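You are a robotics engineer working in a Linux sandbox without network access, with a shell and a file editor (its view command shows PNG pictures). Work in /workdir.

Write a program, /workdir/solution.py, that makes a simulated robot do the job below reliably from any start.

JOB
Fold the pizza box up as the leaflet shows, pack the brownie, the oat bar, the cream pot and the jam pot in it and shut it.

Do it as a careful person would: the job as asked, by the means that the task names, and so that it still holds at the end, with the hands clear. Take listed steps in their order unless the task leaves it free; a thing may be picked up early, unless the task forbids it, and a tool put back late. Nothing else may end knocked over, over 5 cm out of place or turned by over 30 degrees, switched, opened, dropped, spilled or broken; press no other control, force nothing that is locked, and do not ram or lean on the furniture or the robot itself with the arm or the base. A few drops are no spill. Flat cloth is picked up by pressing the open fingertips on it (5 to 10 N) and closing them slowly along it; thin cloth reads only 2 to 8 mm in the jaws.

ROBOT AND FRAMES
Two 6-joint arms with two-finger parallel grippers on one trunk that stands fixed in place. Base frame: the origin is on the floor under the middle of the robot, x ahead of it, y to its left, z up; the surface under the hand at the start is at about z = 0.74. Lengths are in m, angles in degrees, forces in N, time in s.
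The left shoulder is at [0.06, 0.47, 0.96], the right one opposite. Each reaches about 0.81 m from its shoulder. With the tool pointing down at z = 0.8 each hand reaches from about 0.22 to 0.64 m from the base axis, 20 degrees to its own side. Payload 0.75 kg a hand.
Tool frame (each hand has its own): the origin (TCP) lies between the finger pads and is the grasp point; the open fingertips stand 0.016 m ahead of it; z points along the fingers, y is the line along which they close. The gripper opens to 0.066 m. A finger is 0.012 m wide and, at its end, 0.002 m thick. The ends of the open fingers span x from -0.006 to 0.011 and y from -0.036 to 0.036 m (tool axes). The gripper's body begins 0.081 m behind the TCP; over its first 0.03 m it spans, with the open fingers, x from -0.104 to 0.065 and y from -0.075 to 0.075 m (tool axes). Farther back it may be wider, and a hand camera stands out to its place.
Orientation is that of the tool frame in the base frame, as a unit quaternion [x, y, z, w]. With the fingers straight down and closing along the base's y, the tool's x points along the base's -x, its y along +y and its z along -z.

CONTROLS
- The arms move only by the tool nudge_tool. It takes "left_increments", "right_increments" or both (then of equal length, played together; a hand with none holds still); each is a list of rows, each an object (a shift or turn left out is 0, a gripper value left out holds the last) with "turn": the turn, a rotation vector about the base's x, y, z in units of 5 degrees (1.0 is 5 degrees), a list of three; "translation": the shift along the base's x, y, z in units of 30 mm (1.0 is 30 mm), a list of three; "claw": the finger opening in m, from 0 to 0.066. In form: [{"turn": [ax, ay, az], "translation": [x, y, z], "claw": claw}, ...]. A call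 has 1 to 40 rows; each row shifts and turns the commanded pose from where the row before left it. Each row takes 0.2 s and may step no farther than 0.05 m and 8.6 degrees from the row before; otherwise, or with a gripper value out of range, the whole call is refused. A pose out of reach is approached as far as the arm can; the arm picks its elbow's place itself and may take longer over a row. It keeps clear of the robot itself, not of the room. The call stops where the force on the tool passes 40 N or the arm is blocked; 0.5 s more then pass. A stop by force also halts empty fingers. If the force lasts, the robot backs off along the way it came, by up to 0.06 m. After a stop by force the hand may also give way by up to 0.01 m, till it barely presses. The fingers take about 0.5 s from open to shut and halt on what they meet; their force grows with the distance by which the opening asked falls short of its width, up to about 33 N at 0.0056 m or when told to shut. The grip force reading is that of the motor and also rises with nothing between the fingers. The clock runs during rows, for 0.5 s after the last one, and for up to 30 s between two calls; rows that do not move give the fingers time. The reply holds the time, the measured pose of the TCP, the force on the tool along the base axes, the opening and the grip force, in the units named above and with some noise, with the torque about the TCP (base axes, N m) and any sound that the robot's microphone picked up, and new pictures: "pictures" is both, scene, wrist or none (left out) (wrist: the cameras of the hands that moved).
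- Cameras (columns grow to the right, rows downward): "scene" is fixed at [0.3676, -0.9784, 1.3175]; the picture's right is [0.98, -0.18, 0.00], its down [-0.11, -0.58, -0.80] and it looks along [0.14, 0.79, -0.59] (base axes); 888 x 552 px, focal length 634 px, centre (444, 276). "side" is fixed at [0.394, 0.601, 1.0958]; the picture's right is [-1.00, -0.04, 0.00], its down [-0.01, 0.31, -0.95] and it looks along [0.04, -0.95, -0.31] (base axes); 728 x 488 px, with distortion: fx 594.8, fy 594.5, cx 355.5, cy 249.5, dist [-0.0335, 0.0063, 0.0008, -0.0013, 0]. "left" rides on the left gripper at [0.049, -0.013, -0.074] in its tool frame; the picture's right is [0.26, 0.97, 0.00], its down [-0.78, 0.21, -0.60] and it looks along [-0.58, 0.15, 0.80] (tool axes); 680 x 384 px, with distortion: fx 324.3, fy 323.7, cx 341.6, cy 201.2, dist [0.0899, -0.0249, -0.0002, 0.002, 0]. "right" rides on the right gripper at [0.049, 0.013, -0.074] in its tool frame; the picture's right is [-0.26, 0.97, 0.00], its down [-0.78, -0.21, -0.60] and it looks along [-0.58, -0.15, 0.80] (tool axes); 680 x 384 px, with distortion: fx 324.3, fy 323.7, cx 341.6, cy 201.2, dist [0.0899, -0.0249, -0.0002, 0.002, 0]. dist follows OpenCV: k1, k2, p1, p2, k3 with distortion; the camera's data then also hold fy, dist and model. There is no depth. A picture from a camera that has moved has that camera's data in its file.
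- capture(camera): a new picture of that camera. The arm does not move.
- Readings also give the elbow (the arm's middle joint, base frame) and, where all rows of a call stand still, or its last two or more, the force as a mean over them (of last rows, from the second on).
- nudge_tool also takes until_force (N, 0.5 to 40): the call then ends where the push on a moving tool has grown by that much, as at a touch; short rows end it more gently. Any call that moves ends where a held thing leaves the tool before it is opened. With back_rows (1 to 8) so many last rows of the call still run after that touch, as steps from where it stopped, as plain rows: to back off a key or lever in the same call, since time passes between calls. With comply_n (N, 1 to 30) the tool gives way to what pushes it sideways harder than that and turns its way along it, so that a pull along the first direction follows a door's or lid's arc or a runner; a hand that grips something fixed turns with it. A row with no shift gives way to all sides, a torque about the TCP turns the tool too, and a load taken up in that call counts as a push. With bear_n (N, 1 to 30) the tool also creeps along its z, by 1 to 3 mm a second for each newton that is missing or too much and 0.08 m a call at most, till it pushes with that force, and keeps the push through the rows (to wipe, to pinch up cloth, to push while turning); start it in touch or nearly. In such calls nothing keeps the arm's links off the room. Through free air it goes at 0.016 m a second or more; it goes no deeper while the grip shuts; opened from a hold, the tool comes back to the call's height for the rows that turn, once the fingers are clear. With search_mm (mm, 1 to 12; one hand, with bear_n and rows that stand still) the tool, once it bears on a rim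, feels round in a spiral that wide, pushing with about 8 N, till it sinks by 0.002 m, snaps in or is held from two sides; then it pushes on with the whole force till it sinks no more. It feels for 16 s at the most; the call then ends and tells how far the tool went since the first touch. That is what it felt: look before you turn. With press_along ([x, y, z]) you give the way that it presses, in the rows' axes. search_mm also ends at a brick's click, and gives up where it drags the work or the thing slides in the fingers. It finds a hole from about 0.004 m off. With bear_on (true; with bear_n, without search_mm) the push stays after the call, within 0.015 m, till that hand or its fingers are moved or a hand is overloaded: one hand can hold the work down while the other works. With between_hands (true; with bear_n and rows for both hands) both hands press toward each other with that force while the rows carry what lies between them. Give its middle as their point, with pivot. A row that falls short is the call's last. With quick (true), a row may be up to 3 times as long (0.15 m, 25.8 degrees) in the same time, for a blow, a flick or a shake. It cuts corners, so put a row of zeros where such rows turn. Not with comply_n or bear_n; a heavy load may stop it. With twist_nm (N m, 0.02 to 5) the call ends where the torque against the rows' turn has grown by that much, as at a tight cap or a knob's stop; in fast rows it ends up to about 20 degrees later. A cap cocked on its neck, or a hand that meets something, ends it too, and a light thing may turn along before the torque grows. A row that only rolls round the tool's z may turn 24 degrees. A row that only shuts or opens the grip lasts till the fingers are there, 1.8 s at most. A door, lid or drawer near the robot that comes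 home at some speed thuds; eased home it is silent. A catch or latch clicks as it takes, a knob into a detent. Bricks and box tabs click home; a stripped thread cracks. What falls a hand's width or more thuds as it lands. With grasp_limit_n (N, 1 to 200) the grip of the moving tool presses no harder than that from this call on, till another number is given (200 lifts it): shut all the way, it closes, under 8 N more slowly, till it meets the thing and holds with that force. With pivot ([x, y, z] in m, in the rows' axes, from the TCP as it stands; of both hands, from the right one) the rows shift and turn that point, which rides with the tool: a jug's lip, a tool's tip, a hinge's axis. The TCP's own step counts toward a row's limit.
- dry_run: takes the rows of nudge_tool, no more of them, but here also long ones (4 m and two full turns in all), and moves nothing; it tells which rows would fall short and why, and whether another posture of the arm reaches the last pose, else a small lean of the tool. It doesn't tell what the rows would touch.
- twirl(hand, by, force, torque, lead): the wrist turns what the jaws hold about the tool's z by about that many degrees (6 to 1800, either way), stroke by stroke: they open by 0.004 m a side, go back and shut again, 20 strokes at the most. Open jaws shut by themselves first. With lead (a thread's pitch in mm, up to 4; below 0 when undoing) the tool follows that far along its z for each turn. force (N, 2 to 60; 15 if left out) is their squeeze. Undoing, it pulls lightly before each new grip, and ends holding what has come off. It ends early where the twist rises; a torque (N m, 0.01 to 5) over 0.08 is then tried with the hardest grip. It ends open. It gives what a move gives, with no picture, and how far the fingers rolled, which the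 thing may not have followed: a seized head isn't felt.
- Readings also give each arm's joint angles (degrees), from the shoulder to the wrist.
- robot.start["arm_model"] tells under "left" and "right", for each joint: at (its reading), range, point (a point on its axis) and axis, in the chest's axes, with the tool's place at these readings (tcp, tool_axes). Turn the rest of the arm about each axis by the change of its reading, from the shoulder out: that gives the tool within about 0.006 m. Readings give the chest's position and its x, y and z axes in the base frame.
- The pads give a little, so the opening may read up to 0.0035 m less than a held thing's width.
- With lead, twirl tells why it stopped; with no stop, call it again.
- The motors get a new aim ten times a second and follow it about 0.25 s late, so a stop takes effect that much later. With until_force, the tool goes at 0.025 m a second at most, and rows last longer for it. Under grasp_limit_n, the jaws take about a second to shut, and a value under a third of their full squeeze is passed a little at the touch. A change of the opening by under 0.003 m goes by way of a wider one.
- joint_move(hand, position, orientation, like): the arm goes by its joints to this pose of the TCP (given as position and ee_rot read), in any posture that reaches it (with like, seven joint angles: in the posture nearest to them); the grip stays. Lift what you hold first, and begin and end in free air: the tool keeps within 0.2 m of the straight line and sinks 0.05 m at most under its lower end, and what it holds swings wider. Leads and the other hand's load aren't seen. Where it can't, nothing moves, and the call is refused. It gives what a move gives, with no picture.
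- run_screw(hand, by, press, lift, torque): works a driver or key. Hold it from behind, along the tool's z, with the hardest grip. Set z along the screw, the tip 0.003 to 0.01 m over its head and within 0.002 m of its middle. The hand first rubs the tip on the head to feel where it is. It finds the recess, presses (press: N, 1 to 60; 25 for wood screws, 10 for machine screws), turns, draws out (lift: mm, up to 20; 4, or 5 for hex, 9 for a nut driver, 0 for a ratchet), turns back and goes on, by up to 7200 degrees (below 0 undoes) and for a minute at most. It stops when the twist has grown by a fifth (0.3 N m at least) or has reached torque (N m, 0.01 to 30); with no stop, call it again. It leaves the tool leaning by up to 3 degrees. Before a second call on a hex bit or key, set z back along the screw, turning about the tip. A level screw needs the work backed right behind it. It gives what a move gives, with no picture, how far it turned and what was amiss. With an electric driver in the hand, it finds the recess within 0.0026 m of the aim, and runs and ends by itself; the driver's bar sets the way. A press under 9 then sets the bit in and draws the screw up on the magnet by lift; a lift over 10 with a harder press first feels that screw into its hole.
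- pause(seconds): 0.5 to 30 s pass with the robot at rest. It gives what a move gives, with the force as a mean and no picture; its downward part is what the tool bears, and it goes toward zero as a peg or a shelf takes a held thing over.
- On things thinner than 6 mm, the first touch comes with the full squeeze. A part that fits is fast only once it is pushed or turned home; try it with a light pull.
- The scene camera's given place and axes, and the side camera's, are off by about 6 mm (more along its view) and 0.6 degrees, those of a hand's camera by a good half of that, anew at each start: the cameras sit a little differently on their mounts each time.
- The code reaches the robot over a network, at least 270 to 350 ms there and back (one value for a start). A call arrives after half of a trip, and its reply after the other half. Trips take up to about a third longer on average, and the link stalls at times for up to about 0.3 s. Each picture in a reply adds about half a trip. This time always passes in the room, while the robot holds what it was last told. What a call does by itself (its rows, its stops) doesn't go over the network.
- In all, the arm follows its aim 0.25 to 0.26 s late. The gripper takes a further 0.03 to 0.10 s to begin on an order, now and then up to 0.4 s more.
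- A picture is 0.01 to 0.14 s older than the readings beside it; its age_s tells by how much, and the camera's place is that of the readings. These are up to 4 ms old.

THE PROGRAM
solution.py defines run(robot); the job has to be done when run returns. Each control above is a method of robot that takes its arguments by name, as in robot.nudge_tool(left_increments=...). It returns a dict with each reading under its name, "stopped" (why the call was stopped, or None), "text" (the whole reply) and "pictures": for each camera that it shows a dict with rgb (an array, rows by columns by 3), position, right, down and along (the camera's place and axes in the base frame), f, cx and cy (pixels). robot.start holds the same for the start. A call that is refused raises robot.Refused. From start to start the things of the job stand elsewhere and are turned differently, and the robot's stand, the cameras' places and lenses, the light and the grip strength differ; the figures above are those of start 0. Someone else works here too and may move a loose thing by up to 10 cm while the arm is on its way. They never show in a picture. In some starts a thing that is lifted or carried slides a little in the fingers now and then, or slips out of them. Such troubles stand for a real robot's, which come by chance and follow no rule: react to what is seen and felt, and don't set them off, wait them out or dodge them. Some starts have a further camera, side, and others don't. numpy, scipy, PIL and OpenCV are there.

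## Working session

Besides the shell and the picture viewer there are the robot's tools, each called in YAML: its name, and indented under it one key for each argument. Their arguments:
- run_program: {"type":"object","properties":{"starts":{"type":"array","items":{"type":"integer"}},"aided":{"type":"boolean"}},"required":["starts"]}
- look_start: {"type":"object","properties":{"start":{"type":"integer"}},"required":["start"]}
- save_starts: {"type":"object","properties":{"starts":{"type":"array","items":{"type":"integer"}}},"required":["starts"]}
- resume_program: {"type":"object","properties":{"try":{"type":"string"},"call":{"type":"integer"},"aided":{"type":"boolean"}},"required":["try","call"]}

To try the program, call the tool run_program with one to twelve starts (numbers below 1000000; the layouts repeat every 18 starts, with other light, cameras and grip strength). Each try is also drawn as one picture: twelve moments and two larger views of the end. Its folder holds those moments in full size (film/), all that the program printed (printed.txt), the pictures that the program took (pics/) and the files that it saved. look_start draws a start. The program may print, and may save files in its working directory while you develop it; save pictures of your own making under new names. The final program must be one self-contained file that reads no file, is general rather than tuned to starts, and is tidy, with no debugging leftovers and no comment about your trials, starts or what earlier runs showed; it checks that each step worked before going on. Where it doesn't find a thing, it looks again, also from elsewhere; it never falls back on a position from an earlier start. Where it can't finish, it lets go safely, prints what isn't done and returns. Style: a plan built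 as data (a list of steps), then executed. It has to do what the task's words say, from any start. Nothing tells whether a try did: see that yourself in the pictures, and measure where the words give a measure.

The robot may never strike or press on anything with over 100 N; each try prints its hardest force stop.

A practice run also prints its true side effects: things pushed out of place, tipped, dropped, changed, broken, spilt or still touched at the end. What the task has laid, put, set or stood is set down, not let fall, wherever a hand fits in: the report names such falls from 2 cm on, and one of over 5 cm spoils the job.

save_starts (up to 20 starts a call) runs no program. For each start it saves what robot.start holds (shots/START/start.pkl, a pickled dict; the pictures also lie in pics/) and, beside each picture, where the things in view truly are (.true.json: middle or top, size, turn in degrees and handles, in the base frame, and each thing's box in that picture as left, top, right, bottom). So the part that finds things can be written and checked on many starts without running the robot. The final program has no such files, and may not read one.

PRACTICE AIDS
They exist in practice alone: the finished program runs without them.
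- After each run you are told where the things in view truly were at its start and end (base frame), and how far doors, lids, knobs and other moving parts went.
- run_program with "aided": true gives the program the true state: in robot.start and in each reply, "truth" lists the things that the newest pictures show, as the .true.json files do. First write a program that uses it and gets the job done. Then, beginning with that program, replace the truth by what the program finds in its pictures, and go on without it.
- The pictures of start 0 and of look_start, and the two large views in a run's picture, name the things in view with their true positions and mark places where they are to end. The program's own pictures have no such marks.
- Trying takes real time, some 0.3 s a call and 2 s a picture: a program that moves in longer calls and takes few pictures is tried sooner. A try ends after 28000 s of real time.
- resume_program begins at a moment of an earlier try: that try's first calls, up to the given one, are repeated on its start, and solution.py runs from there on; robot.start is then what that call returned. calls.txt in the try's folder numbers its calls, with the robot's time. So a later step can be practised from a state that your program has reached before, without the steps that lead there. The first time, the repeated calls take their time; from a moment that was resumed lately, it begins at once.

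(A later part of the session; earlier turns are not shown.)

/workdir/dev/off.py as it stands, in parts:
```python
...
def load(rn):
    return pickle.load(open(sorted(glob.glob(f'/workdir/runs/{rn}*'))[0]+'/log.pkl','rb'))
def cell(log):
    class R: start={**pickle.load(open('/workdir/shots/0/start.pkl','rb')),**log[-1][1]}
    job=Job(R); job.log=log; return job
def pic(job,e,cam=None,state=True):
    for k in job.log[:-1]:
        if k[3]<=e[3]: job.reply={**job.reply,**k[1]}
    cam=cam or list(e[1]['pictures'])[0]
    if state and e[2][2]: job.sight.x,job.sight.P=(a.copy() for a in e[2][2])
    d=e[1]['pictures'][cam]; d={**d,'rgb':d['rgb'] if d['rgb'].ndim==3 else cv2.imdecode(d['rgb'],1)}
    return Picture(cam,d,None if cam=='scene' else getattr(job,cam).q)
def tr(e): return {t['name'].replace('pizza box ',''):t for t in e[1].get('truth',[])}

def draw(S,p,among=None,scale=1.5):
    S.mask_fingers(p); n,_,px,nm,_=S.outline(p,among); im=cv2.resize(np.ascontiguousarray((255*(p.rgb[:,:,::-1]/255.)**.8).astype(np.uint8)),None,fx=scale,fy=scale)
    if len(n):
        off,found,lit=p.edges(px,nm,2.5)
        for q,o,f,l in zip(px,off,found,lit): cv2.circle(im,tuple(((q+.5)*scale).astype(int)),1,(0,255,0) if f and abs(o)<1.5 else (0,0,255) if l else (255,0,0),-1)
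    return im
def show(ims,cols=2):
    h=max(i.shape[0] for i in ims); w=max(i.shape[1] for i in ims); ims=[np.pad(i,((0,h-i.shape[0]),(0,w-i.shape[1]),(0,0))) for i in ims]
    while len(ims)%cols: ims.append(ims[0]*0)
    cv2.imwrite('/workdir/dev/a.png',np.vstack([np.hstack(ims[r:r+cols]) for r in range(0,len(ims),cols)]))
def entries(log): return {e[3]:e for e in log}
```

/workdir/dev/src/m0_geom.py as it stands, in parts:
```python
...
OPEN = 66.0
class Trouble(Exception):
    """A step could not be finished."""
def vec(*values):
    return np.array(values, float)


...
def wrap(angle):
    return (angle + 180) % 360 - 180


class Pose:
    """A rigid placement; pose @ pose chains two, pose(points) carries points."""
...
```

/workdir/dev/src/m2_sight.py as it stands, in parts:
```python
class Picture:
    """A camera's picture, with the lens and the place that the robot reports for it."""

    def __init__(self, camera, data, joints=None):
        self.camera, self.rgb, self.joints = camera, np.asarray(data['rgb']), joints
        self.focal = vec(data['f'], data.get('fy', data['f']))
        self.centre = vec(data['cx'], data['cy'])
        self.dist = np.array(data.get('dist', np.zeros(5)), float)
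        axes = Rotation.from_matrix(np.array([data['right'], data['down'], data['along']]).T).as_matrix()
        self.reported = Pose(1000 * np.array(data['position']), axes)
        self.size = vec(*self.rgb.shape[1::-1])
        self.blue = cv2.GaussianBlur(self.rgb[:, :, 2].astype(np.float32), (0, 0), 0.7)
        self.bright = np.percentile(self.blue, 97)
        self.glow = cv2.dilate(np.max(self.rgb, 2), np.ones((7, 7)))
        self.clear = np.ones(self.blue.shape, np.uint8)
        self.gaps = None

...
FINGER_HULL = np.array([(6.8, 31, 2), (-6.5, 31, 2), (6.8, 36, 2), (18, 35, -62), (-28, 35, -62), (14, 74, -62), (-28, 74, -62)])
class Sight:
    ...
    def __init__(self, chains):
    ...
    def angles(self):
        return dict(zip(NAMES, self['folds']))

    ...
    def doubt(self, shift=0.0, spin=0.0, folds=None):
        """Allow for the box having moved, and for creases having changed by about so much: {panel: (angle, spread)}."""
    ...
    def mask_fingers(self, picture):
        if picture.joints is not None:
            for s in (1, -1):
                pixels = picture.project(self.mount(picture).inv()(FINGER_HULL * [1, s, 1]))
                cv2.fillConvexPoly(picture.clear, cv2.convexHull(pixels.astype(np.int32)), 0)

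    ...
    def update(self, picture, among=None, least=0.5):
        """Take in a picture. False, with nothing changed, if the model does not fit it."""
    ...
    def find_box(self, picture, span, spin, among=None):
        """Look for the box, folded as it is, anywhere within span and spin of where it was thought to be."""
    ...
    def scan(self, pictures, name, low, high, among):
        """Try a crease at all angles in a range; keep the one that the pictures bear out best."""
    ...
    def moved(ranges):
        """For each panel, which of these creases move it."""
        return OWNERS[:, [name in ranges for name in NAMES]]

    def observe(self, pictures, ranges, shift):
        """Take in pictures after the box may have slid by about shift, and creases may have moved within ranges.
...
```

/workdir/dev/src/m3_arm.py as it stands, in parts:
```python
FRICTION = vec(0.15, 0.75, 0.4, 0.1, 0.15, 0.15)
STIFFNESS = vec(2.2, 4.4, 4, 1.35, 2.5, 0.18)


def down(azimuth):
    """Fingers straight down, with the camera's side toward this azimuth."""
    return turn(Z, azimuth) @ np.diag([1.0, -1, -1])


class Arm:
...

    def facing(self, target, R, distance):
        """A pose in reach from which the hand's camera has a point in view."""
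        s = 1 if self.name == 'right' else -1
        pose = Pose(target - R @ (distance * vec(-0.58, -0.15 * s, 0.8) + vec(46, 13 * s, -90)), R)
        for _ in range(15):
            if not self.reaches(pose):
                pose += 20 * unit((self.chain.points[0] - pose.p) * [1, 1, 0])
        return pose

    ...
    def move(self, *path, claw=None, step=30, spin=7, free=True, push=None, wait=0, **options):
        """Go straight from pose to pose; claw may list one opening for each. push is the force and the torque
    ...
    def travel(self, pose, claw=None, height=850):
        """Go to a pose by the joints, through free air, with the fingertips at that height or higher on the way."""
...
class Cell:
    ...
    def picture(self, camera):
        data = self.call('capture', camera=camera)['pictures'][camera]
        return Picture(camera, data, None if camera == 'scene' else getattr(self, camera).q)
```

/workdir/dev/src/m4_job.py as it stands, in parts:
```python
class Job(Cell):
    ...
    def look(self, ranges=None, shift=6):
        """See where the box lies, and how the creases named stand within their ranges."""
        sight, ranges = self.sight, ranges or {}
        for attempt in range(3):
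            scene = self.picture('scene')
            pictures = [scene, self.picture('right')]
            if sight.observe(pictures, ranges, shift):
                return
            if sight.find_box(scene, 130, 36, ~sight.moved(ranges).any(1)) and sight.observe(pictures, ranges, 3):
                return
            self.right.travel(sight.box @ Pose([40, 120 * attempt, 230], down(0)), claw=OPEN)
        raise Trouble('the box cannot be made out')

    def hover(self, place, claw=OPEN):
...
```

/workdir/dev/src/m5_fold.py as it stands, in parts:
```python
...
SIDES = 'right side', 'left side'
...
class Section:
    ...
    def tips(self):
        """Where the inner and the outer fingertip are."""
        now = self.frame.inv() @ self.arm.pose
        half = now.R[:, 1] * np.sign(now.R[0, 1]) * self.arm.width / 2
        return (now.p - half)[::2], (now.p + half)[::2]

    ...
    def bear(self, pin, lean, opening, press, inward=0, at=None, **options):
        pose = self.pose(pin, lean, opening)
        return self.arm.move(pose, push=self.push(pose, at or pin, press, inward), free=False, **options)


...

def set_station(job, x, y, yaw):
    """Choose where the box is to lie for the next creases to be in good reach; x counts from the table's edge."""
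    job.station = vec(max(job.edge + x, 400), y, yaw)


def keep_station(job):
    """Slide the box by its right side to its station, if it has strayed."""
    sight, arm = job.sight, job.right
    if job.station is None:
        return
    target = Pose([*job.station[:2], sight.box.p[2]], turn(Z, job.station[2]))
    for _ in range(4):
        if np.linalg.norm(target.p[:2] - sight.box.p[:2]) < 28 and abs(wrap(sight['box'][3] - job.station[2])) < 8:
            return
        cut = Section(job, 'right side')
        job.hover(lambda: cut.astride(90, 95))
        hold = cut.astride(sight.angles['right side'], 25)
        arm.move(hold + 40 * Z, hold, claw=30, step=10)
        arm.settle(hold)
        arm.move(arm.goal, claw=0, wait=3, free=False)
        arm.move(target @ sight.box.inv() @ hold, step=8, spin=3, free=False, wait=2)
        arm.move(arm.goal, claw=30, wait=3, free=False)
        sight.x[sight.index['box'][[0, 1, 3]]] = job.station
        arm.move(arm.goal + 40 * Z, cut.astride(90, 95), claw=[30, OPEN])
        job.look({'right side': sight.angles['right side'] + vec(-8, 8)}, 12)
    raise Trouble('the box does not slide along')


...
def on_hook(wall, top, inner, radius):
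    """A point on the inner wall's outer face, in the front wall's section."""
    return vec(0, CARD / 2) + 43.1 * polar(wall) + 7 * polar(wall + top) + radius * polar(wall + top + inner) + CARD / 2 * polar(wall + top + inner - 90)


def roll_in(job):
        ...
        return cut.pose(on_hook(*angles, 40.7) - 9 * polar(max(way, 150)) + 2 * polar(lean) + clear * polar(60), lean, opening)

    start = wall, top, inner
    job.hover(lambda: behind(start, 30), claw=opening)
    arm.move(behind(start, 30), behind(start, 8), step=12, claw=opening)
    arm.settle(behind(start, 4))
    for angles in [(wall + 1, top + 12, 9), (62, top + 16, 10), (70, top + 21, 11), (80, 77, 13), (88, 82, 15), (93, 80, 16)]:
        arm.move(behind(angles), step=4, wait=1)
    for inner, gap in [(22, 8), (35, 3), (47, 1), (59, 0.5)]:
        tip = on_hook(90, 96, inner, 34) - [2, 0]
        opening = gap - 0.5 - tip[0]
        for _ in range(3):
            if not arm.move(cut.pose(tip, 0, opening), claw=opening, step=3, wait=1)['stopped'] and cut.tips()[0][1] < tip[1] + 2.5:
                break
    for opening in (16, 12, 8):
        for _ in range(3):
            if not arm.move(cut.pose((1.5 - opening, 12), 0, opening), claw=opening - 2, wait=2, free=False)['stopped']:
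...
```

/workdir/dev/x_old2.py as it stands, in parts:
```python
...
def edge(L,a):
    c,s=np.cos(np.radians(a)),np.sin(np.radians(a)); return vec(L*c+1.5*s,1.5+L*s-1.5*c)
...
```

View /workdir/dev/a.png

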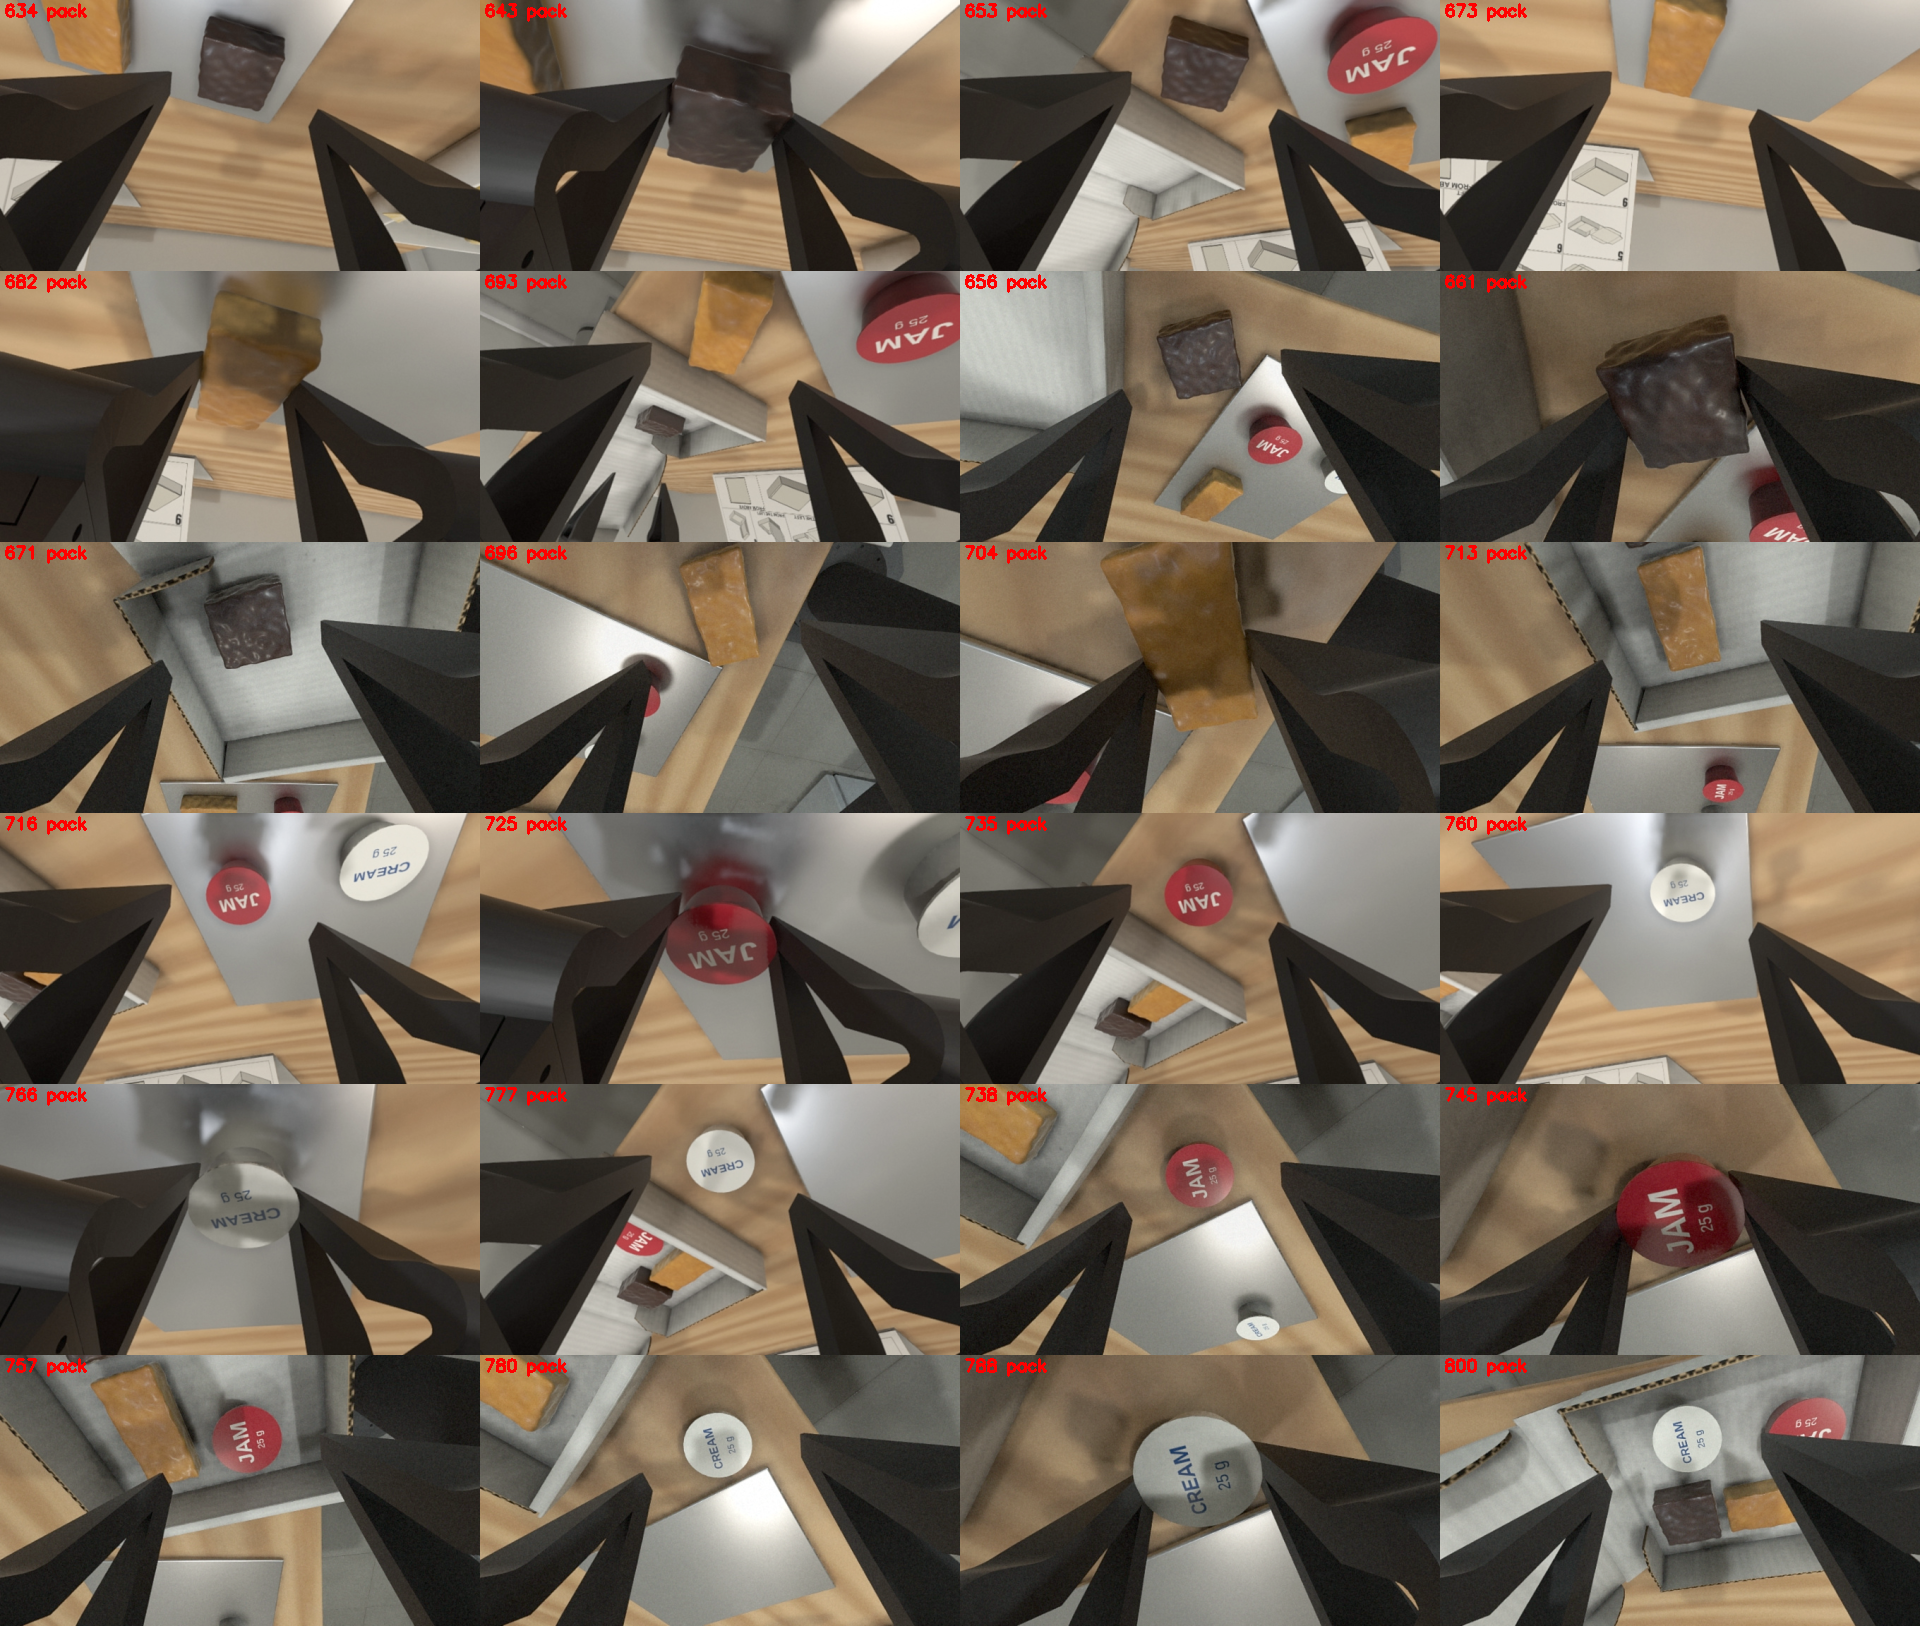

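```bash
cd /workdir/dev; : > x.py; python - <<'E'
s=open('src/m5_fold.py').read()
a=s.index("    for inner, gap in [(22, 8), (35, 3), (47, 1), (59, 0.5)]:")
s=s[:a]+'''    for inner, gap in [(22, 8), (35, 3), (47, 1)]:
        tip = on_hook(90, 96, inner, 34) - [2, 0]
        opening = gap - 0.5 - tip[0]
        for _ in range(3):
            if not arm.move(cut.pose(tip, 0, opening), claw=opening, step=3, wait=1)['stopped'] and cut.tips()[0][1] < tip[1] + 2.5:
                break
    heard = ''
    for opening, height, lean, free in [(31, 5.5, 0, True), (26, 5.5, -2, False), (21, 5.5, -4, False), (17, 5.5, -4, False), (13, 5.5, -4, False), (13, 13, 0, False), (8, 13, 0, False)]:
        for _ in range(3):
            reply = arm.move(cut.pose((1.5 - opening, height), lean, opening), claw=opening - 2 * (not free), step=3, wait=2, free=free)
            heard += reply['text']
            if not reply['stopped']:
                break
    for press, lean in ((14, 0), (22, 0), (26, 0), (22, 8)):
        if heard.count('click') >= 2:
            break
        heard += cut.bear((-7.4, 11), lean, 8.5, press, wait=3)['text']
    heard += cut.bear((-7.4, 11), 0, 8.5, 0, wait=3)['text']
    arm.move(arm.goal, claw=20 if 'click' in heard else 56, wait=3, free=False)
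    arm.move(arm.goal + 60 * Z, cut.pose((-25, 85), 0, OPEN), claw=[arm.claw, OPEN], step=12)
    if 'click' not in heard:
        raise Trouble('the tabs have not clicked home')
    job.sight.doubt(folds={'front wall': (89.5, 0.5), 'wall top': (81, 1), 'inner wall': (99, 1), 'right front ear': (89.5, 0.5), 'left front ear': (89.5, 0.5)})
    job.look({side: (84, 94) for side in SIDES})
'''
s=s.replace('''def set_station(job, x, y, yaw):
    """Choose where the box is to lie for the next creases to be in good reach; x counts from the table's edge."""
    job.station = vec(max(job.edge + x, 400), y, yaw)
''','''def set_station(job, x, y, yaw, within=28):
    """Choose where the box is to lie for the next creases to be in good reach; x counts from the table's edge."""
    job.station = vec(max(job.edge + x, 400), y, yaw, within)
    keep_station(job)
''').replace("< 28 and abs(wrap(sight['box'][3] - job.station[2])) < 8:","< job.station[3] and abs(wrap(sight['box'][3] - job.station[2])) < job.station[3] / 3.5:").replace("[[0, 1, 3]]] = job.station\n","[[0, 1, 3]]] = job.station[:3]\n")
open('src/m5_fold.py','w').write(s)

s=open('src/m4_job.py').read()
s=s.replace('''        for attempt in range(3):
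            scene = self.picture('scene')
            pictures = [scene, self.picture('right')]
            if sight.observe(pictures, ranges, shift):
                return
            if sight.find_box(scene, 130, 36, ~sight.moved(ranges).any(1)) and sight.observe(pictures, ranges, 3):
                return
            self.right.travel(sight.box @ Pose([40, 120 * attempt, 230], down(0)), claw=OPEN)
        raise Trouble('the box cannot be made out')
''','''        cameras = ['scene', 'right'] if sight.angles['back wall'] < 15 else ['right']
        for attempt in range(4):
            pictures = [self.picture(camera) for camera in cameras]
            if sight.observe(pictures, ranges, shift):
                return
            if sight.find_box(pictures[0], 130, 36, ~sight.moved(ranges).any(1)) and sight.observe(pictures, ranges, 3):
                return
            self.overlook(*[(0, 0), (60, -30), (-40, 30), (0, 0)][attempt])
        raise Trouble('the box cannot be made out')

    def overlook(self, along=0, azimuth=0):
        """Bring the right hand's camera over the box, high enough to clear a lid that stands up."""
        box = self.sight.box
        self.right.travel(self.right.facing(box([0, along, 0]), box.R @ down(azimuth), 350, ABOVE_TIPS), claw=OPEN, height=1000 * (self.sight.angles['back wall'] > 15))
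''')
s=s.replace("""None if camera""","""None if camera""")
open('src/m4_job.py','w').write(s)

s=open('src/m3_arm.py').read()
s=s.replace('''    def facing(self, target, R, distance):
        """A pose in reach from which the hand's camera has a point in view."""
        s = 1 if self.name == 'right' else -1
        pose = Pose(target - R @ (distance * vec(-0.58, -0.15 * s, 0.8) + vec(46, 13 * s, -90)), R)
''','''    def facing(self, target, R, distance, ray=AHEAD):
        """A pose in reach from which the hand's camera has a point in view, along this ray."""
        pose = Pose(target - R @ ((distance * ray + vec(46, 13, -90)) * [1, 1 if self.name == 'right' else -1, 1]), R)
''').replace('''STIFFNESS = vec(2.2, 4.4, 4, 1.35, 2.5, 0.18)
''','''STIFFNESS = vec(2.2, 4.4, 4, 1.35, 2.5, 0.18)
# Rays of the right hand's camera in the tool's axes: its middle, and one that passes clear of the fingers.
AHEAD, ABOVE_TIPS = vec(-0.58, -0.15, 0.8), vec(-0.33, -0.09, 0.94)
''').replace('''        return Picture(camera, data, None if camera == 'scene' else getattr(self, camera).q)''','''        if camera == 'scene':
            return Picture(camera, data)
        arm = getattr(self, camera)
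        return Picture(camera, data, arm.q, arm.width)''')
open('src/m3_arm.py','w').write(s)

s=open('src/m2_sight.py').read()
s=s.replace('''    def __init__(self, camera, data, joints=None):
        self.camera, self.rgb, self.joints = camera, np.asarray(data['rgb']), joints
''','''    def __init__(self, camera, data, joints=None, opening=OPEN):
        self.camera, self.rgb, self.joints, self.opening = camera, np.asarray(data['rgb']), joints, opening
''').replace("(FINGER_HULL * [1, s, 1])","((FINGER_HULL + (picture.opening - OPEN) / 2 * Y) * [1, s, 1])")
open('src/m2_sight.py','w').write(s)
s=open('off.py').read()
s=s.replace("return Picture(cam,d,None if cam=='scene' else getattr(job,cam).q)","return Picture(cam,d) if cam=='scene' else Picture(cam,d,getattr(job,cam).q,getattr(job,cam).width)")
open('off.py','w').write(s)
E
cat > t16.py <<'E'
from off import *
ims=[]
for rn,ns in (('077',(840,845)),('078',(842,844,855,865,866,867))):
    log=load(rn); job=cell(log); E=entries(log)
    print([ (e[3],list(e[1]['pictures'])[0]) for e in log[:-1] if e[1].get('pictures') and e[3]>830])
E
python t16.py
```

```text
[(835, 'left'), (838, 'left'), (840, 'left'), (845, 'left'), (850, 'scene'), (851, 'left'), (856, 'scene'), (858, 'scene'), (860, 'scene'), (862, 'scene')]
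[(833, 'left'), (836, 'left'), (839, 'left'), (844, 'left'), (847, 'scene'), (850, 'scene'), (851, 'left'), (854, 'scene'), (855, 'left'), (857, 'scene'), (859, 'scene'), (861, 'scene'), (863, 'scene'), (865, 'scene'), (866, 'left'), (867, 'scene'), (869, 'scene'), (871, 'scene')]
```

```bash
cd /workdir/dev; cat > t16.py <<'E'
from off import *
ims=[]
for rn,ns in (('077',(840,845,850,860)),('078',(844,847,851,865,866))):
    log=load(rn); job=cell(log); E=entries(log)
    for n in ns:
        p=pic(job,E[n]); S=job.sight
        S.doubt(3,.7,{'back wall':(87,1.5),'lid flap':(90,5),'left lid wing':(92,3),'right lid wing':(98,3)})
        S.mask_fingers(p)
        sc=S.scan([p],'lid',40,100,S.moved({'lid':0})[:,0]); a0=S.angles['lid']
        ok=S.update(p,least=0.3); print(rn,n,p.camera,a0,round(sc,1),ok,S.match,round(S.shown),round(S.angles['lid']),round(S.angles['back wall']),[(k,v['now']) for k,v in tr(E[n]).items() if k in('lid','back wall')])
        ims.append(cv2.resize(draw(S,p)[150:600,400:1000] if p.camera=='scene' else draw(S,p),(640,400)))
show(ims,3)
E
python t16.py
```

```text
077 840 left 84.0 7.4 True (np.float64(1.0), np.int64(20)) 20 84 87 [('back wall', 90.3), ('lid', 74.2)]
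077 845 left 76.0 0.0 False (np.float64(1.0), np.int64(20)) 0 76 87 [('back wall', 77.3), ('lid', 50.9)]
077 850 scene 92.0 -0.2 False (np.float64(0.1955555555555556), np.int64(22)) 112 92 87 [('lid', 44.0), ('back wall', 51.3)]
077 860 scene 92.0 -0.2 False (np.float64(0.23016353725015148), np.int64(38)) 165 92 87 [('lid', 72.4), ('back wall', 84.1)]
078 844 left 100.0 2.0 True (np.float64(0.6244897959183674), np.int64(16)) 24 100 87 [('back wall', 86.5), ('lid', 87.1)]
078 847 scene 92.0 -0.0 True (np.float64(0.6968641114982579), np.int64(80)) 115 92 87 [('lid', 87.1)]
078 851 left 92.0 4.7 True (np.float64(0.8801652892561984), np.int64(22)) 24 92 87 [('lid', 91.6)]
078 865 scene 90.0 12.4 True (np.float64(0.6460674157303371), np.int64(92)) 142 90 87 [('lid', 94.6)]
078 866 left 92.0 7.3 True (np.float64(0.9279475982532752), np.int64(46)) 46 92 88 [('lid', 94.6)]
```

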